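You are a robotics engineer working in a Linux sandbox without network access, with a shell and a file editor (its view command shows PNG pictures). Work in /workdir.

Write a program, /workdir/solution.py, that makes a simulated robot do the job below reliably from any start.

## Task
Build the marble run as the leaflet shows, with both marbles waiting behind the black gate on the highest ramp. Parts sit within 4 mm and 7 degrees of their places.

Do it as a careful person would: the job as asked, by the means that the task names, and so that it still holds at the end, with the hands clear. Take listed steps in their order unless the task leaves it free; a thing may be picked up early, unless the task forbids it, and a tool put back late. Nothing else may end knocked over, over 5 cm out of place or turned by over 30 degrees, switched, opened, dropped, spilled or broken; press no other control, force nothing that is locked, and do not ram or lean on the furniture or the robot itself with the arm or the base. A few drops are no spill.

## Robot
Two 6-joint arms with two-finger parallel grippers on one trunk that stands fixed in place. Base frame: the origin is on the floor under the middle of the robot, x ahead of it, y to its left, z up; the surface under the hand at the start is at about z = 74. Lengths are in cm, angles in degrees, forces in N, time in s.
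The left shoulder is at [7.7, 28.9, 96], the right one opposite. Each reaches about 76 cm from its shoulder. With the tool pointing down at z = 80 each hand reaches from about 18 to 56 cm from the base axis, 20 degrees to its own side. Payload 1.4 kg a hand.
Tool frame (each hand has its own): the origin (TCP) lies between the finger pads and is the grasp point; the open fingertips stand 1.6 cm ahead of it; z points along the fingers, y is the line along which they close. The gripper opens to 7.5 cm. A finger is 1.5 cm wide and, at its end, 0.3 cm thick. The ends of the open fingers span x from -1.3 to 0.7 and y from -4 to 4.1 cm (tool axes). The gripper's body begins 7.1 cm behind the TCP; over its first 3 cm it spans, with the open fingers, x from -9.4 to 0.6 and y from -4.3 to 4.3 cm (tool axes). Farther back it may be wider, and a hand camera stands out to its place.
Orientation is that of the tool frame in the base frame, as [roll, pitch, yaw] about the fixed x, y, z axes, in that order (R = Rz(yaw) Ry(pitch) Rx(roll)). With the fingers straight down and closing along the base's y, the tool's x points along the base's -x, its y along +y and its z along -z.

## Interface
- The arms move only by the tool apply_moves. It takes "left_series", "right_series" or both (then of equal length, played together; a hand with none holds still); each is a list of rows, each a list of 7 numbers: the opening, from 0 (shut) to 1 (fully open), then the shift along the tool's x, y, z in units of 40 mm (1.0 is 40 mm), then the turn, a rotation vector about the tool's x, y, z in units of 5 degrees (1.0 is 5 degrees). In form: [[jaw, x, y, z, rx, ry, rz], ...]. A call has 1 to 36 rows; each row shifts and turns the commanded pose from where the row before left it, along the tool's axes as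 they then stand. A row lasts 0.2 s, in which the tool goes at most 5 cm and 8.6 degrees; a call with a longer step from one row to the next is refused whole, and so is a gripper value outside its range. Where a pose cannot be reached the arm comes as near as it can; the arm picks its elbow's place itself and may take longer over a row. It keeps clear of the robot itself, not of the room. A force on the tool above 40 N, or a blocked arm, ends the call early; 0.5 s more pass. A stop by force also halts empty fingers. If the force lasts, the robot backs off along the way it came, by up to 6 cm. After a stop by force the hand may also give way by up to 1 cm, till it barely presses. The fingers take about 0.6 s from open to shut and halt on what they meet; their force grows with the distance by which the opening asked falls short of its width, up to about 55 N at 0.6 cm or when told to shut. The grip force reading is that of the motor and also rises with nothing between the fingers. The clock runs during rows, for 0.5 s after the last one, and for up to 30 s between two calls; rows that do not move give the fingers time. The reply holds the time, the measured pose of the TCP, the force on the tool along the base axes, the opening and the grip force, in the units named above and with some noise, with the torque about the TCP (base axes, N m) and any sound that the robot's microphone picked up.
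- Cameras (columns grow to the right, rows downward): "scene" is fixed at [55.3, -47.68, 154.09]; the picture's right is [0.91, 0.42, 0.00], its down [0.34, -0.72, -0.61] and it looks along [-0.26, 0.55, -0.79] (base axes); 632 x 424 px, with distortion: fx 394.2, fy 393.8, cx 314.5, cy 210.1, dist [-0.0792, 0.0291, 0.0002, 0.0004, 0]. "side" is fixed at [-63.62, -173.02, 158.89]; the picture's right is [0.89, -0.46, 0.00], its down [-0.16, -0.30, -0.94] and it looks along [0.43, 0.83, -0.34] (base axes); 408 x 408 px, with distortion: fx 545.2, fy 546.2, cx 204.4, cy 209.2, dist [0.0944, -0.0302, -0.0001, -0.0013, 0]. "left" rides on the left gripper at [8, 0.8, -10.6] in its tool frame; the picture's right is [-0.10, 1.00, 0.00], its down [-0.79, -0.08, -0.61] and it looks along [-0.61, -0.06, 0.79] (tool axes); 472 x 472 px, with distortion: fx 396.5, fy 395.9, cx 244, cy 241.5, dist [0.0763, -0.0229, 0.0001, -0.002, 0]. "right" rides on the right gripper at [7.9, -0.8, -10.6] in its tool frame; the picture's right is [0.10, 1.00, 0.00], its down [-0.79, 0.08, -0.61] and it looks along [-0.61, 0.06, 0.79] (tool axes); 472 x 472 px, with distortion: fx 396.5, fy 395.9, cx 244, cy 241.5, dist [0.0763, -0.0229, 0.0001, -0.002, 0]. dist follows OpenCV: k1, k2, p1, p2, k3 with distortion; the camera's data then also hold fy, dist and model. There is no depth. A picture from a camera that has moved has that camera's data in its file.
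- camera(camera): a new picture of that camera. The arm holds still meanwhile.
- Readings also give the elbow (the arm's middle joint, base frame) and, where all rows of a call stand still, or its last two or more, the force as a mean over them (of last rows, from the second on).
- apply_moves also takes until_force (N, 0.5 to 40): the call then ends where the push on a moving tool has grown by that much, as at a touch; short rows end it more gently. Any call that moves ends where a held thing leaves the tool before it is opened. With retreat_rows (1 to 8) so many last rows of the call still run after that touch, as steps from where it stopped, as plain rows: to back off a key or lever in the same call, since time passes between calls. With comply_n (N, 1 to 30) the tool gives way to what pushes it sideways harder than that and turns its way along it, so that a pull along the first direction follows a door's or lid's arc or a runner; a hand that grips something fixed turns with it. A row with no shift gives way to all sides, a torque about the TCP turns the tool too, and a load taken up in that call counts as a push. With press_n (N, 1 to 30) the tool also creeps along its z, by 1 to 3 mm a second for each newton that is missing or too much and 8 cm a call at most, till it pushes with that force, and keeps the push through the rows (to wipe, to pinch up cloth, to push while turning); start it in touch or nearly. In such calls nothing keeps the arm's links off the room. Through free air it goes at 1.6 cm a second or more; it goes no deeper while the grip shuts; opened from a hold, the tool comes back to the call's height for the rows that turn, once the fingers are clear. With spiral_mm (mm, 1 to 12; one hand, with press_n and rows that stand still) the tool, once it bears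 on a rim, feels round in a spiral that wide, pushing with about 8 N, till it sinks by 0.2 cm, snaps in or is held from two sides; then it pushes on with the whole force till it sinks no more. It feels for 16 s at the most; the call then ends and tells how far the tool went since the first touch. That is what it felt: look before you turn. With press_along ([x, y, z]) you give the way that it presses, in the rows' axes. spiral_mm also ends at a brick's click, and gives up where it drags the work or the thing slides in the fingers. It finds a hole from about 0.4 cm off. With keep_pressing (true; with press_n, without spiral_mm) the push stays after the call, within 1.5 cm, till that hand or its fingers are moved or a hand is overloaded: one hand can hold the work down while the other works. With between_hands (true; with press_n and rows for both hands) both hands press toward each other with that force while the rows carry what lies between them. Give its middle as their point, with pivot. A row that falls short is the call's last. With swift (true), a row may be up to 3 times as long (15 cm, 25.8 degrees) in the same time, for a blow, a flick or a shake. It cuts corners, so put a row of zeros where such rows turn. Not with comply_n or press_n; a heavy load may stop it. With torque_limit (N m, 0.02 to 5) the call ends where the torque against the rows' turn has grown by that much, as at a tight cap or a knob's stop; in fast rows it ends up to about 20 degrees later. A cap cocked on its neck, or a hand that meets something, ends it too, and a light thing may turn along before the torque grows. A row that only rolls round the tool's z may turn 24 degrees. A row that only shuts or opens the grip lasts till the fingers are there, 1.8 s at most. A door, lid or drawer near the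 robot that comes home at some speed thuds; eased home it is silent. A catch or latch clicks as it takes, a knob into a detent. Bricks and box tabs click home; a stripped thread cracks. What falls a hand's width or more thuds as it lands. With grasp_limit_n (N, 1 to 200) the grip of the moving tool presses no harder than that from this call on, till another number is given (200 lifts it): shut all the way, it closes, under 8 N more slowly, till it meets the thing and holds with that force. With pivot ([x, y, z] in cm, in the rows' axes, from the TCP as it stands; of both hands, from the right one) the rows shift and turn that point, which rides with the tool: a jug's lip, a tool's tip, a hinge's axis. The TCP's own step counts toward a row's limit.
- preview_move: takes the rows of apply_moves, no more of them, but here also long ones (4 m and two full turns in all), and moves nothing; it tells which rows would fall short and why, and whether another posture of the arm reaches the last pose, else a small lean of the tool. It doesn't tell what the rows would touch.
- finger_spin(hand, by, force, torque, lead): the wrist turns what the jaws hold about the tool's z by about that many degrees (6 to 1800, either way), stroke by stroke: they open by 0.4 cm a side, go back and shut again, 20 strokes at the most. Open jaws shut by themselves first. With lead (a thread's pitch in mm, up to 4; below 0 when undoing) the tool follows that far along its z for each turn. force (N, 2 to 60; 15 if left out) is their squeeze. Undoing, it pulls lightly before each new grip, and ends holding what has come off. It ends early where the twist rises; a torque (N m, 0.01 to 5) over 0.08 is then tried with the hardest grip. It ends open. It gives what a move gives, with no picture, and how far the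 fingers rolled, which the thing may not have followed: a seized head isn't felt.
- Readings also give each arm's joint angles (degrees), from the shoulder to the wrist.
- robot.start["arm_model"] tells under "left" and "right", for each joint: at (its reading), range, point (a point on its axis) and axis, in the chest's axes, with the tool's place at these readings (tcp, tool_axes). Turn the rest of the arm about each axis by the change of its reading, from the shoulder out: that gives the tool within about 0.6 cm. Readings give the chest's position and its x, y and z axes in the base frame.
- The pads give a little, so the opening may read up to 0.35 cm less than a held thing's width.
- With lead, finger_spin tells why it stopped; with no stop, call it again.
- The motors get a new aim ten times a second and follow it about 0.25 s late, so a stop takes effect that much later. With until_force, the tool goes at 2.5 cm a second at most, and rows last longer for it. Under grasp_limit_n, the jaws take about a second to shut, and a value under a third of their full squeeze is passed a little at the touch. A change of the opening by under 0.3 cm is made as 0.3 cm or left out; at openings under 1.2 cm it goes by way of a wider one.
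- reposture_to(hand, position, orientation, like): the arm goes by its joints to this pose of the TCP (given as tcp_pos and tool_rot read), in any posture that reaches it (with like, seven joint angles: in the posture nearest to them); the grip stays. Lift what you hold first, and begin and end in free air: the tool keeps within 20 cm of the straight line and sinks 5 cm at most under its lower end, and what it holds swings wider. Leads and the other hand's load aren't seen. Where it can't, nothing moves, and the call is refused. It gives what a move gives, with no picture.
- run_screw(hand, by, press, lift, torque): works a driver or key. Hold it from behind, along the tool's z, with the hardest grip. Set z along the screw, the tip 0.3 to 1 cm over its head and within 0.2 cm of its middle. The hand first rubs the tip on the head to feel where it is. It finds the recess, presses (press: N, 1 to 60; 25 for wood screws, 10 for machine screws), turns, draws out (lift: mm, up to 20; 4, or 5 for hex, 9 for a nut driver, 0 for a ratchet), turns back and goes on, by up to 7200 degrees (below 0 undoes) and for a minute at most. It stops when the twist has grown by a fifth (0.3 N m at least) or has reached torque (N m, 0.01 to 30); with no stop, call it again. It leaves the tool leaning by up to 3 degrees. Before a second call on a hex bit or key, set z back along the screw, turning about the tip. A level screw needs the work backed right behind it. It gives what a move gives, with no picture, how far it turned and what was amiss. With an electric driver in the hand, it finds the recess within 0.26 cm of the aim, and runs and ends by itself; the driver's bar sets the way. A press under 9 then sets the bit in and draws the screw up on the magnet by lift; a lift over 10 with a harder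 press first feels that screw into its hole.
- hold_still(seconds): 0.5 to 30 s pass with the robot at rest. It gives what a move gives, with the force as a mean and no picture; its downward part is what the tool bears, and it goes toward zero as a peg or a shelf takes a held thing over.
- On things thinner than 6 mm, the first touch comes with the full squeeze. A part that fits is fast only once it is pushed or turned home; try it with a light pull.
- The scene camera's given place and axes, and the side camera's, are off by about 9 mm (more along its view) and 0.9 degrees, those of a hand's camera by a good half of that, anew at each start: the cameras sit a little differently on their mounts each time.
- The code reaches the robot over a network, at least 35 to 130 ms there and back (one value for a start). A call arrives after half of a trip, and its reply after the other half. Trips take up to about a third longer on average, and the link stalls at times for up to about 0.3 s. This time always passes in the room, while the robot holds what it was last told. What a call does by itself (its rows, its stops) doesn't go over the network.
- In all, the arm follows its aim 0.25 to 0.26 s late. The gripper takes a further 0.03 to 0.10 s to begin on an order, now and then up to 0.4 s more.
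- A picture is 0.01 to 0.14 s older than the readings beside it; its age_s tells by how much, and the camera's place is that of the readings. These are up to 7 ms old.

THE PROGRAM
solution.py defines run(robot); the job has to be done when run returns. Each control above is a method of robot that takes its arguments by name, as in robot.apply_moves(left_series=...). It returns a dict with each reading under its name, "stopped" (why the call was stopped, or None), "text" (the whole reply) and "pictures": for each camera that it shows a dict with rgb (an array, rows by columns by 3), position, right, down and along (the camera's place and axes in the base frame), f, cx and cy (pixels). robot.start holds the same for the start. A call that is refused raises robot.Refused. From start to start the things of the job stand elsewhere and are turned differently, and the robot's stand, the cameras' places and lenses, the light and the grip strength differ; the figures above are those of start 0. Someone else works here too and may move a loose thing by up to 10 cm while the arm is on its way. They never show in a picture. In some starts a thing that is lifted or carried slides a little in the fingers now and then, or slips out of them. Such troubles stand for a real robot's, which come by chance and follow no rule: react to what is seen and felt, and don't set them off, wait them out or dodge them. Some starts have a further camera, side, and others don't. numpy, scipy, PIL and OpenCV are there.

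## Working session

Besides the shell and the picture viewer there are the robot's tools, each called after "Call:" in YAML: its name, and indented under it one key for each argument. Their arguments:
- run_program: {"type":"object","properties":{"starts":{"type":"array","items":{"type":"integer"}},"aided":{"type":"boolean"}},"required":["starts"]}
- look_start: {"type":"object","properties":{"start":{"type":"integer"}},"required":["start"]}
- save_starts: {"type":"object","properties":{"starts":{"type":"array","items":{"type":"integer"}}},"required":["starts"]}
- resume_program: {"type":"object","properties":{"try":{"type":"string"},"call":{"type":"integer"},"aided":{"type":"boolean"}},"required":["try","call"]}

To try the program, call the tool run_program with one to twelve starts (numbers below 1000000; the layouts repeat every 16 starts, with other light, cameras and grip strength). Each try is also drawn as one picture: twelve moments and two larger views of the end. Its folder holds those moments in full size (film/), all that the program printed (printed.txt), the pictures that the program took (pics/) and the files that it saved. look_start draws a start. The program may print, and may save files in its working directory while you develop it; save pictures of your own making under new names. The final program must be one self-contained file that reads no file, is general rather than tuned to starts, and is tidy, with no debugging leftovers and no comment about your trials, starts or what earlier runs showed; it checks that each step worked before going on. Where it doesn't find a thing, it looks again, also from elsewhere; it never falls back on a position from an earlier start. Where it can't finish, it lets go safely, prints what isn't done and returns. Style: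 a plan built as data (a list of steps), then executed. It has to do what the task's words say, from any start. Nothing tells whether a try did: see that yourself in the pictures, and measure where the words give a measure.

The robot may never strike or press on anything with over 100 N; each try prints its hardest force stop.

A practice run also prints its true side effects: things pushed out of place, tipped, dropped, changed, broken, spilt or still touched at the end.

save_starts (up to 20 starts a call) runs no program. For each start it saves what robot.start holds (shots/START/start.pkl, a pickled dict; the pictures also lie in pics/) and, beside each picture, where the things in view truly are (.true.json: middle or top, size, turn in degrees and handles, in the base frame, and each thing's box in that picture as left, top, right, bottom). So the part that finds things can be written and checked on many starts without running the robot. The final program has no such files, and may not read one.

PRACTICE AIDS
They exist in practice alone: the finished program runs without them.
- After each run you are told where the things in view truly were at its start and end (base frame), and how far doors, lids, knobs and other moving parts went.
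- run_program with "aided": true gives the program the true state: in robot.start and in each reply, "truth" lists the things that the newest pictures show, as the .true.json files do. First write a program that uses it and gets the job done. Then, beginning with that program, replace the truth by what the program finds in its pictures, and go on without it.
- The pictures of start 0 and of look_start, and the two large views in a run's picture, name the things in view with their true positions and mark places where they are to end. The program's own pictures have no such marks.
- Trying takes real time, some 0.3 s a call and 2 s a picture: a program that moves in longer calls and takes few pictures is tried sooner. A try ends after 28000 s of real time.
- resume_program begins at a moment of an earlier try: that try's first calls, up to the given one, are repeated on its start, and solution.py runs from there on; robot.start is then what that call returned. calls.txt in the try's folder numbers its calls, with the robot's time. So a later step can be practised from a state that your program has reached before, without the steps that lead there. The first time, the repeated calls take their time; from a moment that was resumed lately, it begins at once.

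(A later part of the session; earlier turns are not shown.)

```bash
cd /workdir && cat src/b_vision.py
```

```text
# ---------------------------------------------------------------- vision

def ramp_up(x, low, high):
    return np.clip((x - low) / (high - low), 0, 1)


def tint_of(rgb, name):
    """How surely (0 to 1) white-balanced pixels have the named colour."""
    total = rgb.sum(axis=-1) + 12
    r, g, b = np.moveaxis(rgb, -1, 0) / total
    if name == 'red':
        return ramp_up(r - g, 0.13, 0.22) * ramp_up(r - g - 4.5 * (g - b), -0.08, 0.06)
    if name == 'orange':
        return (ramp_up(r - g - (g - b), 0.03, 0.10)
                * ramp_up(r - g - 5.5 * (g - b), 0.06, -0.06))
    if name == 'yellow':
        return (ramp_up(g - b, 0.15, 0.22) * ramp_up((g - b) - (r - g), 0.02, 0.10)
                * ramp_up(r - g, -0.04, 0.0))
    if name == 'green':
        return ramp_up(g - r, 0.05, 0.12) * ramp_up(g - b - 0.3 * (g - r), -0.01, 0.04)
    if name == 'teal':
        return (ramp_up(np.minimum(g, b) - r, 0.08, 0.16)
                * ramp_up(np.abs(g - b) - 0.3 * (g - r), 0.04, -0.01))
    if name == 'blue':
        return ramp_up(b - g, 0.07, 0.13) * ramp_up(b - g - 0.9 * (g - r), -0.03, 0.03)
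    if name == 'wood':
        return ramp_up(r - b, 0.05, 0.10) * ramp_up((g - b) - (r - g), -0.10, -0.04)
    if name == 'white':
        return ramp_up(r - b, 0.14, 0.07) * ramp_up(total, 150, 260)
    return ramp_up(total, 190, 110) * ramp_up(np.abs(r - b), 0.22, 0.12)      # black


class Picture:
    """A camera picture; eye is the camera's pose (right, down, along) in the room."""

    def __init__(self, data):
        rgb = np.asarray(data['rgb'], np.float32)
        self.size = np.array(rgb.shape[1::-1])
        self.rgb = cv2.GaussianBlur(rgb * self.balance(rgb), (0, 0), 0.6)
        self.focal = np.array([data['f'], data.get('fy', data['f'])])
        self.centre = np.array([data['cx'], data['cy']])
        self.dist = np.asarray(data.get('dist', np.zeros(5)), float)
        axes = Rotation.from_matrix(np.c_[data['right'], data['down'], data['along']])
        self.eye = pose(data['position'], axes.as_matrix())
        self.arm, self.sweeps = None, {}
        self.hiders = []                    # shapes of the robot itself, with their poses
        self.mask = np.zeros(rgb.shape[:2], np.float32)         # 1 on the camera's own fingers

    @staticmethod
    def balance(rgb):
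        """Gains that make the nearly grey things in the picture grey."""
        pixels = rgb[::4, ::4].reshape(-1, 3)
        gains = np.ones(3, np.float32)
        for spread in (0.25, 0.18):
            now = pixels * gains
            top = now.max(axis=1)
            grey = (top > 55) & (pixels.max(axis=1) < 245) & (np.ptp(now, axis=1) < spread * top)
            if grey.sum() > 200:
                mean = np.median(pixels[grey] / pixels[grey].mean(axis=1, keepdims=True), axis=0)
                gains = np.clip(np.float32([1.0, 1.01, 0.97]) / mean, 0.88, 1.14)
        return gains

    def pixels(self, points):
        """Pixels of points given in the camera's frame."""
        xy = points[..., :2] / np.maximum(points[..., 2:], 0.5)
        x, y = xy[..., 0], xy[..., 1]
        k1, k2, p1, p2, _ = self.dist
        r2 = np.minimum(x * x + y * y, 1.3)
        grow = 1 + r2 * (k1 + k2 * r2)
        bent = np.stack([x * grow + 2 * p1 * x * y + p2 * (r2 + 2 * x * x),
                         y * grow + 2 * p2 * x * y + p1 * (r2 + 2 * y * y)], axis=-1)
        return bent * self.focal + self.centre

    def project(self, points):
        return self.pixels(apply(inverse(self.eye), points))

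    def shows(self, points):
        ahead = apply(inverse(self.eye), points)
        return self.inside(self.pixels(ahead)) & (ahead[..., 2] > 2)

    def blank(self, solids, place):
        """Mask the camera's own hand, with a few pixels to spare."""
        for solid in solids:
            dots = [np.linspace(a, b, 4) for a, b in itertools.combinations(solid.corners, 2)]
            pixels = self.project(apply(place, np.concatenate(dots)))
            cv2.fillConvexPoly(self.mask, cv2.convexHull(np.rint(pixels).astype(np.int32)), 1)
        self.mask = cv2.dilate(self.mask, np.ones((9, 9)))

    def masks(self, points):
        """Which points, given in the camera's frame, lie behind the masked hand."""
        return (self.sample(self.pixels(points), self.mask) > 0.5) & (points[:, 2] > 16)

    def straightened(self, shrink):
        """The picture and its mask made smaller and free of distortion, and their camera matrix."""
        (fx, fy), (cx, cy) = self.focal, self.centre
        matrix = np.array([[fx, 0, cx], [0, fy, cy], [0, 0, 1]])
        small = np.diag([1 / shrink, 1 / shrink, 1]) @ matrix
        size = tuple(int(n / shrink) for n in self.size)
        grid = cv2.initUndistortRectifyMap(matrix, self.dist, None, small, size, cv2.CV_32FC1)
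        soft = cv2.GaussianBlur(self.rgb, (0, 0), 0.45 * shrink) if shrink > 1.2 else self.rgb
        return (cv2.remap(soft, *grid, cv2.INTER_LINEAR, borderMode=cv2.BORDER_REPLICATE),
                cv2.remap(self.mask, *grid, cv2.INTER_LINEAR), small)

    def inside(self, pixels, border=2):
        return ((pixels >= border) & (pixels <= self.size - 1 - border)).all(axis=-1)

    def sample(self, pixels, image=None):
        grid = np.asarray(pixels, np.float32)
        rows = grid.reshape(len(grid), -1, 2)
        values = cv2.remap(self.rgb if image is None else image, rows, None, cv2.INTER_LINEAR,
                           borderMode=cv2.BORDER_REPLICATE)
        return values.reshape(grid.shape[:-1] + values.shape[2:])


class Shape:
    """A body made of solids, with sample points along its edges.

    Each sample has a place, a tangent, the normals of the two faces that meet there, a
    kind and the body's colour there. A faint edge shows only where it is part of the outline.
    """
    OUTER, INNER, FAINT = range(3)

    def __init__(self, solids=(), tint='', step=0.25, rounding=0.0):
        self.solids, self.step, self.rounding = [], step, rounding
        self.rows, self.kinds, self.tints = np.zeros((0, 4, 3)), np.zeros(0, int), np.zeros(0, 'U8')
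        self.add(solids, tint)

    def add_samples(self, rows, kind, tint):
        rows = np.asarray(rows, float).reshape(-1, 4, 3)
        self.rows = np.concatenate([self.rows, rows])
        self.kinds = np.r_[self.kinds, np.full(len(rows), kind)]
        self.tints = np.r_[self.tints, np.full(len(rows), tint, 'U8')]

    def along(self, a, b):
        a, b = a + self.rounding * unit(b - a), b + self.rounding * unit(a - b)
        count = max(1, round(np.linalg.norm(b - a) / self.step))
        return a + np.outer((np.arange(count) + 0.5) / count, b - a)

    def add(self, solids, tint):
        self.solids += solids
        quadrants = np.array([(-1, -1), (1, -1), (-1, 1), (1, 1)])
        for solid in solids:
            for a, b, n1, n2 in solid.edges():
                points = self.along(a, b)
                probes = points[:, None] + 0.02 * quadrants @ [n1, n2]
                filled = np.any([s.distance(probes) < 0 for s in self.solids], axis=0)
                for point, fill in zip(points, filled):
                    if fill.sum() == 1:
                        self.add_samples([point, unit(b - a), n1, n2], self.OUTER, tint)
                    elif fill.sum() == 3:
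                        s1, s2 = quadrants[fill.argmin()]
                        self.add_samples([point, unit(b - a), s1 * n1, s2 * n2], self.INNER, tint)

    def add_circle(self, radius, z, up, out, kind, tint, at=(0, 0)):
        """The round edge between a face that looks up or down and one that looks out or in."""
        for point in circle(radius, z, round(2 * np.pi * radius / self.step), at):
            away = unit(point - (*at, z))
            self.add_samples([point, np.cross(EZ, away), up * EZ, out * away], kind, tint)

    def add_square(self, half, z, up, out, kind, tint, at=(0, 0)):
        for away in (EX, EY, -EX, -EY):
            middle, side = (*at, z) + half * away, np.cross(EZ, away)
            for point in self.along(middle - 0.95 * half * side, middle + 0.95 * half * side):
                self.add_samples([point, side, up * EZ, out * away], kind, tint)

    def samples(self, eye):
        return self.rows, self.kinds, self.tints

    def hides(self, eye, points):
        hidden = np.zeros(len(points), bool)
        rays = unit(points - eye)
        for solid in self.solids:
            to = solid.middle - eye
            near = np.flatnonzero(to @ to - (rays @ to) ** 2 < solid.radius ** 2)
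            if len(near):
                hidden[near] |= solid.blocks(eye, points[near])
        return hidden


class Round(Shape):
    """A ball, or a drum of some height about the z axis: its outline goes with the viewpoint."""

    def __init__(self, radius, height, tint, step):
        super().__init__(step=step)
        self.radius, self.height, self.tint = radius, height, tint
        if height:
            rings = [circle(radius, z) for z in (0, height)]
        else:
            rings = [circle(radius * math.cos(a), radius * math.sin(a), 8)
                     for a in np.radians([-70, -25, 25, 70])]
        self.solids = [Solid(np.concatenate(rings))]

    def samples(self, eye):
        toward = eye * (1, 1, 0) if self.height else eye
        near = min(self.radius / max(np.linalg.norm(toward), 1e-6), 1)
        ahead = unit(toward)
        side = unit(np.cross(ahead, EZ + 1e-6))
        if self.height:
            heights = self.along(0 * EZ, self.height * EZ)
            sides = np.repeat([side, -side], len(heights), axis=0)
            middles = np.tile(heights, (2, 1))
        else:
            ring = circle(1, 0, round(2 * np.pi * self.radius / self.step))
            sides, middles = ring[:, :2] @ [side, np.cross(ahead, side)], 0
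        out = near * ahead + math.sqrt(1 - near ** 2) * sides
        rows = np.stack([middles + self.radius * out, np.cross(ahead, sides), out, out], axis=1)
        return (np.concatenate([self.rows, rows]), np.r_[self.kinds, [self.OUTER] * len(rows)],
                np.r_[self.tints, [self.tint] * len(rows)])


def tint_fit(name, rim, within, beyond):
    """How well the colours on the two sides of an edge suit a body of that colour."""
    outer = within * (1 - (0 if name == 'wood' else 0.8) * beyond)
    return 0.08 + 0.92 * np.where(rim, outer, np.minimum(within, beyond))


class Outline:
    """The edges of a shape that a picture shows when the shape has a given pose to its camera."""

    def __init__(self, picture, shape, seen, hiders=(), whole_view=False):
        self.picture = picture
        eye = inverse(seen)[:3, 3]
        rows, kinds, tints = shape.samples(eye)
        point, tangent, n1, n2 = np.moveaxis(rows, 1, 0)
        ahead, ray = apply(seen, point), unit(point - eye)
        self.whole = ~shape.hides(eye, point + 0.03 * (n1 + n2))
        self.whole &= (kinds != Shape.FAINT) | (dot(ray, n1) * dot(ray, n2) < 0)
        keep = (picture.inside(picture.pixels(ahead)) & ~picture.masks(ahead)) | whole_view
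        keep &= self.whole & (ahead[:, 2] > 2) & (np.abs(dot(ray, tangent)) < 0.98)
        for other, other_seen in hiders:
            to_other = inverse(other_seen) @ seen
            keep[keep] = ~other.hides(apply(to_other, eye),
                                      apply(to_other, (point + 0.08 * (n1 + n2))[keep]))
        point, tangent, n1, n2 = np.moveaxis(rows[keep], 1, 0)
        ray, self.kinds, self.tints = ray[keep], kinds[keep], tints[keep]
        across = unit(np.cross(ray, tangent))
        across *= np.sign(dot(across, n1 + n2) + 1e-9)[:, None]
        self.rim = (np.maximum(dot(ray, n1), dot(ray, n2)) > -0.02) & (self.kinds != Shape.INNER)
        rounding = shape.rounding * (self.kinds == Shape.OUTER) * (dot(n1, n2) < 0.5)
        bulge = np.where(self.rim[:, None], across, unit(n1 + n2))
        self.points = point + rounding[:, None] * (bulge - n1 - n2)
        self.pixels, along, out = (picture.pixels(apply(seen, self.points + 0.01 * way))
                                   for way in (0, tangent, across))
        normal = unit(along - self.pixels)[:, ::-1] * (1, -1)
        self.normals = normal * np.sign(dot(normal, out - self.pixels) + 1e-12)[:, None]
        # Of two faces that both show, the one that looks more upward is the brighter.
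        up = (picture.eye @ seen)[2, :3]
        side = np.sign(dot(n1 - n2, across)) * np.where(self.kinds == Shape.INNER, -1, 1)
        lift = (n1 - n2) @ up
        self.plain = np.isin(self.tints, ('', 'wood', 'white'))
        self.brighter = np.where(self.plain & ~self.rim & (np.abs(lift) > 0.6), side * np.sign(lift), 0)
        self.brighter[self.rim & (self.tints == 'white')] = -1
        self.weights = np.where(self.kinds == Shape.INNER, 0.4, 1.0)
        self.filled = 1.0           # how well a body of one colour has that all round its outline

    def __len__(self):
        return len(self.points)

    def search(self, reach):
        """Find the steps in the picture up to reach pixels to either side of each sample."""
        def shifted(values, by):
            first = values.shape[1] // 2 - reach + by
            return values[:, first:first + 2 * reach + 1]

        steps = np.arange(-reach - 4, reach + 5)
        line = self.pixels[:, None] + steps[:, None] * self.normals[:, None]
        run = 1.5 * self.normals[:, None, ::-1] * (1, -1)
        left, middle, right = (self.picture.sample(line + k * run) for k in (-1, 0, 1))
        colour = (left + middle + right) / 3
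        slope = (colour[:, 2:] - colour[:, :-2]) / 2
        size = np.sqrt((slope ** 2).mean(axis=2))
        askew = np.sqrt((shifted((right - left) / 3, 0) ** 2).mean(axis=2))
        before, here, after = (shifted(size, by) for by in (-1, 0, 1))
        peak = (here > before) & (here >= after)
        self.offsets = steps[4:-4] + peak * (after - before) / (4 * here - 2 * (before + after) + 1e-6)
        floor = 1.2 + 0.016 * shifted(colour, 0).mean(axis=2)
        strength = peak * here ** 2 / (here ** 2 + floor ** 2 + 4 * askew ** 2)
        strength *= self.picture.inside(shifted(line, 0), 1)
        rising = np.sign(shifted(slope, 0).sum(axis=2))
        strength *= np.where(rising * self.brighter[:, None] < 0, 0.3, 1)
        for name in set(self.tints) - {''}:
            mine = self.tints == name
            tint, rim = tint_of(colour[mine], name), self.rim[mine, None]
            shaded = 0.8 * ramp_up(colour[mine].sum(axis=2), 90, 50) * ~self.plain[mine, None]
            own = np.maximum(tint, shaded)
            within = np.maximum(shifted(own, -2), shifted(own, -4))
            beyond = np.where(rim, np.minimum(shifted(tint, 2), shifted(tint, 4)), shifted(own, 3))
            strength[mine] *= tint_fit(name, rim, within, beyond)
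            if not self.plain.any() and rim.any():
                sides = np.rint(np.arctan2(*self.normals[self.rim].T) * 2 / np.pi).astype(int) % 4
                share = 1 / np.maximum(np.bincount(sides), 10)[sides]
                self.filled = ramp_up(np.average(within[self.rim, reach], weights=share), 0.4, 0.75)
        self.strength = strength

    def shifts(self, seen):
        """How far each sample has moved across its edge, in pixels, at another pose."""
        moved = self.picture.pixels(apply(seen, self.points)) - self.pixels
        return dot(moved, self.normals)


class Fit:
    """Poses of shapes fitted to the edges in pictures.

    views is a list of (picture, shape, hiders); seen(x) gives, for parameters x, each shape's
    pose in its camera's frame. The parameters start at zero and have the given spread.
    """

    def __init__(self, views, seen, spread, tries=1500):
        self.views, self.seen = views, seen
        self.spread = np.asarray(spread, float)
        self.x = np.zeros(len(self.spread))
        self.match, self.count, self.share, self.score = 0.0, 0, 0.0, 0.0
        self.cover = np.diag(self.spread ** 2)
        if self.trace(None):
            if tries:
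                self.x = self.explore(tries)
            for reach in (5, 3):
                if self.trace(reach):
                    self.x = self.x + self.settle(np.zeros(len(self.x)), (1.5, 1.0, 0.8, 0.8, 0.8))
            if self.trace(3):
                self.judge()

    def trace(self, reach):
        now = self.seen(self.x)
        self.outlines = [Outline(picture, shape, seen, hiders)
                         for (picture, shape, hiders), seen in zip(self.views, now)]
        if sum(map(len, self.outlines)) < 8:
            return False
        columns = []
        for step in np.diag(self.spread * 1e-3):
            moved = self.seen(self.x + step)
            columns.append(np.concatenate([o.shifts(m) for o, m in zip(self.outlines, moved)]))
        self.slopes = np.array(columns).T * 1e3              # pixels for each spread
        if reach is None:
            usual = np.percentile(np.linalg.norm(self.slopes, axis=1), 85)
            reach = int(np.clip(2.5 * usual, 4, 45))
        shown = [o for o in self.outlines if len(o)]
        for outline in shown:
            outline.search(reach)
        self.reach = reach
        self.offsets, self.strength, self.weights = (
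            np.concatenate([getattr(o, name) for o in shown])
            for name in ('offsets', 'strength', 'weights'))
        return True

    def nearness(self, z, width):
        miss = self.offsets - (self.slopes @ z)[:, None]
        return self.strength * np.exp(-0.5 * (miss / width) ** 2)

    def settle(self, z, widths):
        """Least squares toward the nearest strong edges; z is in units of the spread."""
        start = self.x / self.spread
        for width in widths:
            near = self.nearness(z, width) ** 2
            total = near.sum(axis=1) + 1e-9
            aim = (near * self.offsets).sum(axis=1) / total
            weight = self.weights * total / (total + 0.1) / (2 * width ** 2)
            self.firmness = (self.slopes.T * weight) @ self.slopes + np.eye(len(z))
            z = np.linalg.solve(self.firmness, self.slopes.T @ (weight * aim) - start)
        return z * self.spread

    def explore(self, tries):
        """The best of many random poses within the spread, each narrowed down."""
        random = np.random.default_rng(0)
        some = random.permutation(len(self.slopes))[:260]
        slopes, strength = self.slopes[some], self.strength[some] * self.weights[some, None]
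        rows = np.arange(len(some))
        crowd = random.normal(size=(tries, len(self.x)))
        crowd[0] = 0
        widths = [w for w in (5.0, 3.0, 1.8, 1.1) if w <= max(self.reach / 5, 1.1)]
        for width in widths:
            bell = np.exp(-0.5 * (np.arange(-12, 13) / width) ** 2) - 1
            field = ndimage.grey_dilation(strength, structure=bell[None], mode='constant')
            field = np.pad(np.maximum(field, 0), ((0, 0), (1, 1)))
            field[:, 1:-1] -= 0.7 * field[:, 1:-1].mean(axis=1, keepdims=True)
            firm = slopes.T @ slopes / len(some) / width ** 2 + 3 * np.eye(len(self.x))
            scatter = np.linalg.cholesky(np.linalg.inv(firm)).T * 0.5
            for _ in range(2):
                index = np.clip(np.rint(crowd @ slopes.T) + self.reach + 1, 0, field.shape[1] - 1)
                score = field[rows, index.astype(int)].mean(axis=1) - 0.003 * (crowd ** 2).sum(axis=1)
                best = self.distinct(crowd[np.argsort(-score)[:200]], slopes, width, 24)
                crowd = np.repeat(best, tries // 40, axis=0)
                crowd = np.r_[best, crowd + random.normal(size=crowd.shape) @ scatter]
        ends = [self.settle(z, (2.0, 1.5, 1.0, 1.0)) / self.spread for z in best[:10]]
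        scores = [np.average(self.nearness(z, 0.9).max(axis=1), weights=self.weights)
                  - 0.003 * z @ z for z in ends]
        return ends[int(np.argmax(scores))] * self.spread

    @staticmethod
    def distinct(crowd, slopes, width, count):
        shifts = crowd @ slopes[:60].T
        free, chosen = np.ones(len(crowd), bool), []
        while free.any() and len(chosen) < count:
            chosen.append(free.argmax())
            free &= ((shifts - shifts[chosen[-1]]) ** 2).mean(axis=1) > (0.7 * width) ** 2
        return crowd[chosen]

    def judge(self):
        near = self.nearness(np.zeros(len(self.x)), 1.0).max(axis=1)
        near *= np.concatenate([np.full(len(o), o.filled) for o in self.outlines])
        self.match, self.count = np.average(near, weights=self.weights), len(near)
        self.score = float(self.weights @ (near - 0.25))
        self.share = self.count / max(1, sum(o.whole.sum() for o in self.outlines))
        ends = np.cumsum([len(o) for o in self.outlines])
        self.hits = np.split(near, ends[:-1])
        self.settle(np.zeros(len(self.x)), (0.8,))
        self.cover = np.linalg.inv(self.firmness) * np.outer(self.spread, self.spread)


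class Sweep:
    """A search through one picture for shapes that rest somewhere on a level surface."""

    def __init__(self, picture, shrink):
        self.picture = picture
        self.image, self.mask, self.matrix = picture.straightened(shrink)
        self.slope = [cv2.Sobel(self.image, -1, *axis, scale=1 / 8) for axis in ((1, 0), (0, 1))]
        self.floor = 1.5 + 0.025 * self.image.mean(axis=2)
        self.maps, self.tints = {}, {}

    def answer(self, way, tint, rim, brighter):
        """A map of how well each pixel suits an edge whose normal points one of 16 ways."""
        key = way, tint, rim, brighter
        if key not in self.maps:
            c, s = math.cos(way * np.pi / 8), math.sin(way * np.pi / 8)
            across, askew = c * self.slope[0] + s * self.slope[1], c * self.slope[1] - s * self.slope[0]
            power, stray = (cv2.transform(v * v, np.full((1, 3), 1 / 3)) for v in (across, askew))
            strength = power / (power + self.floor ** 2 + 6 * stray)
            if brighter:
                strength *= np.where(across[..., 1] * brighter < 0, np.float32(0.2), np.float32(1))
            if tint:
                if tint not in self.tints:
                    self.tints[tint] = tint_of(self.image, tint).astype(np.float32)
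                within, beyond = (cv2.warpAffine(self.tints[tint], np.float32([[1, 0, k * c], [0, 1, k * s]]),
                                                 strength.shape[::-1]) for k in (1.2, -2))
                strength *= tint_fit(tint, rim, within, beyond)
            strength = cv2.GaussianBlur(cv2.dilate(strength, np.ones((3, 3))), (0, 0), 0.7)
            self.maps[key] = np.where(self.mask > 0.3, np.float32(0.1),
                                      strength - 0.5 * cv2.blur(strength, (15, 15)))
        return self.maps[key]

    def scores(self, shape, placed, step, cells):
        """How well the shape suits the picture on a grid of places round the given pose."""
        to_camera = inverse(self.picture.eye)
        outline = Outline(self.picture, shape, to_camera @ placed, whole_view=True)
        some = np.unique(np.linspace(0, len(outline) - 1, min(len(outline), 70)).astype(int))
        corner = pose((-step * (cells // 2), -step * (cells // 2), 0)) @ placed
        starts = apply(to_camera @ corner, outline.points[some]) @ self.matrix.T
        grid = self.matrix @ to_camera[:3, :3] * step
        ways = np.rint(np.arctan2(*outline.normals[some].T[::-1]) * 8 / np.pi).astype(int) % 16
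        total = np.zeros((cells, cells), np.float32)
        for i, start, way in zip(some, starts, ways):
            grid[:, 2] = start
            answer = self.answer(way, outline.tints[i], outline.rim[i], outline.brighter[i])
            total += outline.weights[i] * cv2.warpPerspective(
                answer, grid, (cells, cells), flags=cv2.INTER_NEAREST | cv2.WARP_INVERSE_MAP)
        return total / max(outline.weights[some].sum(), 6)

    def best(self, shape, lying, yaws, area, step, count):
        """The likeliest poses with their scores. area is (x0, x1, y0, y1)."""
        x0, x1, y0, y1 = area
        middle = np.array([(x0 + x1) / 2, (y0 + y1) / 2, lying[2, 3]])
        width = 0.4 * np.linalg.norm(middle - self.picture.eye[:3, 3])
        width = min(width, max(x1 - x0, y1 - y0))
        cells = 2 * math.ceil(width / step / 2) + 1
        found = []
        for x, y in itertools.product(*(low + width * (np.arange(math.ceil((high - low) / width)) + 0.5)
                                        for low, high in ((x0, x1), (y0, y1)))):
            corners = np.array([x, y, middle[2]]) + circle(width * 0.6, 0, 8)
            if not self.picture.shows(corners).any():
                continue
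            stack = np.array([self.scores(shape, flat(x, y, 0, yaw) @ lying, step, cells) for yaw in yaws])
            size = (min(len(yaws), 5), 5, 5)
            peaks = np.argwhere(stack == ndimage.maximum_filter(stack, size, mode=('wrap', 'nearest', 'nearest')))
            for k, j, i in peaks[np.argsort(-stack[tuple(peaks.T)])[:count]]:
                at = np.array([x, y]) + step * (np.array([i, j]) - cells // 2)
                if at[0] <= x1 and at[1] <= y1:
                    found.append((stack[k, j, i], flat(*at, 0, yaws[k]) @ lying))
        return sorted(found, key=lambda item: -item[0])[:count]
```

```bash
cd /workdir && cat src/d_chain.py src/e_arm.py
```

```text
# ---------------------------------------------------------------- kinematics

JOINTS = [0, 1, 3, 4, 5, 6]               # the six readings that belong to real joints
DOWN = np.diag([-1.0, 1.0, -1.0])


def about(axis, degrees):
    """Rotation matrices about one of the three axes."""
    angle = np.radians(degrees)
    i, j = (axis + 1) % 3, (axis + 2) % 3
    m = np.zeros(np.shape(angle) + (3, 3))
    m[..., axis, axis] = 1
    m[..., i, i] = m[..., j, j] = np.cos(angle)
    m[..., j, i] = np.sin(angle)
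    m[..., i, j] = -np.sin(angle)
    return m


class Chain:
    """An arm's geometry: a turning foot, three parallel joints, and a wrist that swings and rolls."""

    def __init__(self, model, chest):
        point = np.array(model['point'])[JOINTS] + chest
        at = np.array(model['at'])[JOINTS]
        self.limits = np.array(model['range'])[JOINTS].T
        self.hand = model['axis'][0][2]
        self.foot = np.r_[point[0, :2], point[1, 2]]
        heading = about(2, self.hand * at[0])
        upper, fore, wrist = np.diff(point[1:5], axis=0) @ heading
        down = about(1, at[1:4].sum())[:, 2]
        self.offset = (point[1] - point[0]) @ heading[:, 0]
        self.lengths = np.linalg.norm(upper), np.linalg.norm(fore), wrist @ down
        self.kink = math.degrees(math.atan2(fore[0], fore[2])) - at[1] - at[2]
        self.tip = np.zeros(3)
        bare = self.tool(at)
        self.tip = (model['tcp'] + np.asarray(chest) - bare[:3, 3]) @ bare[:3, :3]

    def links(self, q):
        """For joint angles: shoulder, elbow, wrist, hand pivot; the joints' axes; the tool's pose."""
        q = np.asarray(q, float)
        heading = about(2, self.hand * q[..., 0])
        pitches = np.cumsum(q[..., 1:4], axis=-1) + (0, self.kink, 0)
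        points = [self.foot + self.offset * heading[..., 0]]
        for i, length in enumerate(self.lengths):
            frame = heading @ about(1, pitches[..., i])
            points.append(points[-1] + length * frame[..., 2])
        axes = frame @ about(0, self.hand * (q[..., 4] - 90)) @ about(2, self.hand * q[..., 5])
        tool = np.zeros(q.shape[:-1] + (4, 4))
        tool[..., :3, :3], tool[..., :3, 3], tool[..., 3, 3] = axes, points[-1] + axes @ self.tip, 1
        pins = [self.hand * heading[..., 2], *[heading[..., 1]] * 3,
                self.hand * frame[..., 0], self.hand * axes[..., 2]]
        return np.stack(points, axis=-2), np.stack(pins, axis=-2), tool

    def tool(self, q):
        return self.links(q)[2]

    def slopes(self, q, point):
        """Shift (cm) and turn (degrees) of a point on the hand for one degree of each joint."""
        points, pins, _ = self.links(q)
        centres = np.r_[[self.foot], points, points[-1:]]
        return np.r_[np.radians(np.cross(pins, point - centres)).T, pins.T]

    def torques(self, q):
        """Roughly what the arm's own weight puts on each joint, in N m."""
        points, pins, tool = self.links(q)
        palm = tool[..., :3, 3] + tool[..., :3, :3] @ (-4, 0, -9)
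        shoulder, elbow, wrist, pivot = np.moveaxis(points, -2, 0)
        masses = [(1, 1.0, (shoulder + elbow) / 2), (2, 1.0, (elbow + wrist) / 2),
                  (3, 0.8, pivot), (5, 0.7, palm)]
        out = np.zeros(np.shape(q))
        for joint, centre in enumerate([shoulder, elbow, wrist, pivot, pivot], 1):
            lever = sum(kg * (place - centre) for last, kg, place in masses if last >= joint)
            out[..., joint] = 0.0981 * (pins[..., joint, :] * np.cross(lever, -EZ)).sum(axis=-1)
        return out

    def solve(self, tool):
        """Joint angles for tool poses, elbow up, and how many degrees they are from any limit."""
        upper, fore, wrist = self.lengths
        pivot = tool[..., :3, 3] - tool[..., :3, :3] @ self.tip - self.foot
        heading = np.degrees(np.arctan2(pivot[..., 1], pivot[..., 0]))
        m = about(2, -heading) @ tool[..., :3, :3]
        pitch = np.arctan2(m[..., 0, 2], m[..., 2, 2]) % (2 * np.pi)
        out = np.hypot(pivot[..., 0], pivot[..., 1]) - self.offset - wrist * np.sin(pitch)
        up = pivot[..., 2] - wrist * np.cos(pitch)
        stretch = (out ** 2 + up ** 2 - upper ** 2 - fore ** 2) / (2 * upper * fore)
        bend = np.arccos(np.clip(stretch, -1, 1))
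        lean = np.arctan2(out, up) - np.arctan2(fore * np.sin(bend), upper + fore * np.cos(bend))
        lean, bend, pitch = np.degrees([lean, bend, pitch])
        elbow = bend - self.kink
        q = np.stack([self.hand * heading, lean, elbow, pitch - lean - elbow,
                      90 - self.hand * np.degrees(np.arcsin(np.clip(m[..., 1, 2], -1, 1))),
                      self.hand * np.degrees(np.arctan2(m[..., 1, 0], m[..., 1, 1]))], axis=-1)
        return q, self.room(q)

    def room(self, q):
        room = np.minimum(q - self.limits[0], self.limits[1] - q).min(axis=-1)
        return np.minimum(room, (q[..., 2] + self.kink - 14) / 2)
# ---------------------------------------------------------------- one arm

class Trouble(Exception):
    """Something did not go as it should; the step is looked at afresh."""


SAG = np.array([0, 0.02, 0.11, 0.2, 1.1, 0])              # degrees for each N m of weight
FRICTION = np.array([[0.5, 0.44, 0.35, 0.88, 0.78, 0.82],   # degrees of aim that it swallows,
                     [0, 0.12, 0.17, 0.15, 0.2, 0]])       # and more for each N m
PULSE_GAIN = np.array([0.45, 0.9, 0.7, 0.55, 0.5, 0.5])
LEAST_STEP = np.array([0.25, 0.2, 0.25, 0.03, 0.03, 0.06])
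NIMBLE = np.array([0.12, 0.12, 0.12, 0.6, 0.6, 1.5])        # how gladly a joint is used to trim
ERROR_SPREAD = np.array([[2.0] * 6,                             # joint offsets
                         [1e-3, 0.15, 0.2, 0.4, 0.8, 0.5],      # bending for each N m
                         [1.2, 1.2, 0.7, 0.5, 0.5, 0.5],        # pose of the arm's foot
                         [0.2, 0.2, 0.2, 1.0, 1.0, 1.0]]).ravel()   # pose of the hand
BALL_RADII = np.array([5.0, 5.0, 6.0, 5.0, 4.5, 4.5, 5.0, 5.0, 4.5, 4.5])


class Arm:
    """An arm with soft, sticky joints whose readings are off by errors that can be calibrated.

    q is the joints' reading, aim what they were last told, and pose the tool's true pose.
    """

    def __init__(self, robot, name):
        start = robot.start
        self.robot, self.name = robot, name
        self.chain = Chain(start['arm_model'][name], start['chest position'])
        self.slack, self.stiction = np.ones((2, 2, 6))  # learnt factors on friction, down and up
        self.set_errors(np.zeros(len(ERROR_SPREAD)))
        self.read(start)
        self.mount = inverse(self.chain.tool(self.q)) @ Picture(start['pictures'][name]).eye
        self.opening, self.calibrated, self.grasp = self.width, False, None
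        self.resync()

    def set_errors(self, errors):
        self.errors = errors
        self.offsets, self.bending, foot, hand = errors.reshape(4, 6)
        self.foot, self.hand = swung(np.eye(4), foot, self.chain.foot), nudge(hand)

    def true_angles(self, q):
        q = q + self.offsets
        return q + self.bending * self.chain.torques(q)

    def tool(self, q):
        return self.foot @ self.chain.tool(self.true_angles(q)) @ self.hand

    @property
    def pose(self):
        return self.tool(self.q)

    def joints_for(self, tool):
        """Readings at which the tool truly has these poses, and their room to the limits."""
        angles, room = self.chain.solve(inverse(self.foot) @ tool @ inverse(self.hand))
        q = angles - self.offsets - self.bending * self.chain.torques(angles)
        return q, np.where(room > -6, self.chain.room(q), room)

    def centred(self, held):
        """A held part's pose in the hand, put straight between the pads."""
        return nudge(six_of(held @ self.grasp.tool) * (1, 0, 1, 0, 1, 0)) @ inverse(self.grasp.tool)

    def balls(self, q):
        """Centres of balls that cover the arm from the shoulder to the hand."""
        points, pins, tool = self.chain.links(self.true_angles(q))
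        shoulder, elbow, wrist, pivot = np.moveaxis(points, -2, 0)
        centres = [shoulder + (elbow - shoulder) * k for k in (0.4, 0.7, 1)]
        centres += [elbow + (wrist - elbow) * k for k in (0.25, 0.5, 0.75, 1)]
        centres += [pivot, pivot - 5 * self.chain.hand * pins[..., 4, :], pivot + 5 * tool[..., :3, 2]]
        return apply(self.foot, np.stack(centres, axis=-2))

    def shape(self):
        """The arm's links as they hide things from a camera."""
        shape, balls = Shape(), np.r_[[self.chain.foot - 8 * EZ], self.balls(self.q)]
        corners = 3.8 * np.r_[np.eye(3), -np.eye(3), unit(list(itertools.product((-1, 1), repeat=3)))]
        shape.solids = [Solid(np.r_[balls[a] + corners, balls[b] + corners])
                        for a, b in ((0, 3), (3, 7), (7, 10), (8, 9))]
        return shape

    def calibrate(self, sights, base, doubt):
        """Fit the errors to sights of the base: (reading, its pose to the camera, covariance).

        The base may stand about doubt cm off the given pose; its fitted pose is returned.
        """
        qs, seens, covers = map(np.array, zip(*sights))
        whiten = inverse(np.linalg.cholesky(covers + np.diag([0.08] * 3 + [0.13] * 3) ** 2))
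        centre = pose(base[:3, 3])

        def placed(z):
            return swung(base, doubt * np.r_[z[:2], 0, 0, 0, z[2]], base[:3, 3])

        def misses(z):
            self.set_errors(z[3:] * ERROR_SPREAD)
            off = inverse(centre) @ self.tool(qs) @ self.mount @ seens @ inverse(placed(z)) @ centre
            return np.r_[(whiten @ six_of(off)[..., None]).ravel(), z]

        z = np.zeros(3 + len(ERROR_SPREAD))
        for _ in range(4):
            now = misses(z)
            slopes = np.array([misses(z + step) - now for step in 1e-3 * np.eye(len(z))]).T * 1e3
            z = z - np.linalg.lstsq(slopes, now, rcond=None)[0]
        self.misfit = np.linalg.norm(misses(z)[:-len(z)].reshape(-1, 6), axis=1)
        return placed(z)

    def read(self, reply):
        """Take in a reply; the tool's place refines the coarser joint readings."""
        q = np.array(reply[self.name + '_joint angles'])[JOINTS]
        place = self.chain.tool(q)[:3, 3]
        slopes = self.chain.slopes(q, place)[:3]
        off = np.array(reply[self.name + '_tcp_pos']) - place
        self.q = q + slopes.T @ np.linalg.solve(slopes @ slopes.T + 0.1 * np.eye(3), off)
        self.width = reply[self.name + '_grip_width']

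    def resync(self):
        """Make the command known again, by telling the arm to be where it is."""
        self.aim = self.q.copy()
        tool = self.chain.tool(self.q)
        try:
            self.read(self.robot.reposture_to(
                hand=self.name, position=tool[:3, 3].tolist(), like=np.insert(self.q, 2, 0).tolist(),
                orientation=Rotation.from_matrix(tool[:3, :3]).as_euler('xyz', degrees=True).tolist()))
        except self.robot.Refused:
            pass

    def send(self, aims, **options):
        """Play joint aims, one to a row."""
        path = [self.aim]
        for aim in np.clip(aims, self.chain.limits[0] + 0.2, self.chain.limits[1] - 0.2):
            distance, angle = gap(*self.chain.tool(np.array([path[-1], aim])))
            path += list(np.linspace(path[-1], aim, int(max(distance / 4.6, angle / 8)) + 2)[1:])
        tools = self.chain.tool(np.array(path))
        steps = six_of(inverse(tools[:-1]) @ tools[1:]) / (4, 4, 4, 5, 5, 5)
        rows = np.c_[np.full(len(steps), min(self.opening / 7.5, 1)), steps]
        for some in np.array_split(rows, math.ceil(len(rows) / 36)):
            reply = self.robot.apply_moves(**{self.name + '_series': some.tolist()}, **options)
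            self.read(reply)
            if reply['stopped'] or 'out of reach' in reply['text']:
                self.resync()
                raise Trouble(f"the {self.name} arm was stopped: {reply['stopped'] or 'out of reach'}")
        self.aim = path[-1]

    def lengths(self, path):
        """How long each step of a joint path is, in cm or the like."""
        tools = self.chain.tool(path)
        steps = six_of(inverse(tools[:-1]) @ tools[1:])
        return np.max([np.linalg.norm(steps[:, :3], axis=1), np.linalg.norm(steps[:, 3:], axis=1) / 1.9,
                       np.abs(np.diff(path, axis=0)).max(axis=1) / 2], axis=0)

    def lead(self, q, way=0, factors=np.ones((2, 6))):
        """The aim that holds the joints at q, or just makes them move on up or down."""
        torques = self.chain.torques(q)
        friction = (FRICTION[0] + FRICTION[1] * np.abs(torques)) * np.where(way > 0, *factors[::-1])
        return q - SAG * torques + way * friction

    @staticmethod
    def learn(factors, way, short):
        """Correct the factors on friction by how far the joints fell short."""
        for j in np.flatnonzero(way):
            side = int(way[j] > 0)
            factors[side, j] = np.clip(factors[side, j] + np.clip(short[j], -0.2, 0.2), 0.4, 1.9)

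    def follow(self, path, pace, free=True):
        """Go along a joint path at some cm a row, each joint led by the width of its friction."""
        times = np.r_[0, np.cumsum(self.lengths(path) / pace + 1e-6)]
        ticks = np.linspace(0, times[-1], math.ceil(times[-1]) + 1)
        qs = np.array([np.interp(ticks, times, joint) for joint in path.T]).T
        qs = np.r_[qs[:1], qs[:1], qs, qs[-1:], qs[-1:]]
        qs = (qs[:-2] + 2 * qs[1:-1] + qs[2:]) / 4
        way, aims, moving = np.zeros(6), [], np.ptp(path, axis=0) > 0.12
        for before, q in zip(qs, qs[1:]):
            way = np.where(np.abs(q - before) > 0.004, np.sign(q - before), way)
            aims.append(self.lead(q, way, self.slack))
        self.send(np.where(moving, aims + aims[-1:] * 2 + [self.lead(path[-1])], self.aim))
        if free and np.abs(path[-1] - self.q).max() > 1.5:
            self.resync()
        elif free:
            way *= np.abs(path[-1] - path[0]) > 2
            self.learn(self.slack, way, 0.2 * (path[-1] - self.q) * way)

    def line(self, goal):
        """The joint path on which the tool goes straight to a pose."""
        now = self.pose
        step = six_of(inverse(now) @ goal)
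        count = math.ceil(max(np.linalg.norm(step[:3]), np.linalg.norm(step[3:]) / 2)) + 2
        path, room = self.joints_for(np.array([now @ nudge(step * k) for k in np.linspace(0, 1, count)]))
        if room[1:].min() < min(0.5, room[0]):
            raise Trouble(f'the {self.name} arm cannot reach that far')
        return np.r_[[self.q], path[1:]]

    def slide(self, goal, pace=0.8, free=True):
        self.follow(self.line(goal), pace, free)

    def pulse(self, step):
        """Move joints by fractions of a degree, with a short push beyond their friction."""
        way, before = np.sign(step), self.q
        push = self.lead(before, way, self.stiction) + step / PULSE_GAIN
        self.send(np.where(way, [self.lead(before), push, push, self.lead(before + step)], self.aim))
        self.learn(self.stiction, way, 0.4 * (before + step - self.q) * way / PULSE_GAIN)

    def miss(self, goal, point, sinking):
        """What is left to go for a point on the hand, and how the joints act on that.

        If the shoulder is yet to sink to the goal's height, it is what will be left then.
        """
        now = self.pose
        at = apply(now, point)
        left = np.r_[apply(goal, point) - at, turn_of(goal[:3, :3] @ now[:3, :3].T)]
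        slopes = self.chain.slopes(self.true_angles(self.q), apply(inverse(self.foot), at))
        if sinking:
            across = np.eye(6) - np.outer(slopes[:, 1] / slopes[2, 1], np.eye(6)[2])
            return across @ left, across @ slopes
        return left, slopes

    def trim(self, goal, point, near, straight, sinking=False):
        """One pulse that brings a point on the hand toward a goal. True if none is needed.

        near is the miss (cm) that is put up with along each axis, straight that in degrees.
        """
        scale = np.r_[np.ones(3) * near, [straight] * 3]
        left, slopes = self.miss(goal, point, sinking)
        left, slopes = left / scale, slopes / scale[:, None]
        if np.linalg.norm(left.reshape(2, 3), axis=1).max() < 1:
            return True
        for _ in range(2):
            step = np.linalg.solve(slopes.T @ slopes + np.diag(0.12 / NIMBLE ** 2), slopes.T @ left)
            slopes = slopes * (np.abs(step) > LEAST_STEP)
        step[np.abs(step) < LEAST_STEP] = 0
        if step.any():
            self.pulse(step / max(1, np.abs(step).max() / 1.5))
        return not step.any()

    def sink(self, point, drop):
        """Lower a point on the hand by the shoulder alone, so that no other joint jerks."""
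        _, slopes = self.miss(self.pose, point, False)
        self.follow(np.array([self.q, self.q - np.eye(6)[1] * drop / slopes[2, 1]]), 0.15, free=False)

    def relax(self):
        """Stop pushing on whatever the hand has met."""
        self.send([self.lead(self.q)] * 2)

    def grip(self, opening, force=200):
        self.opening = opening
        self.send([self.aim] * 3, grasp_limit_n=force)
```

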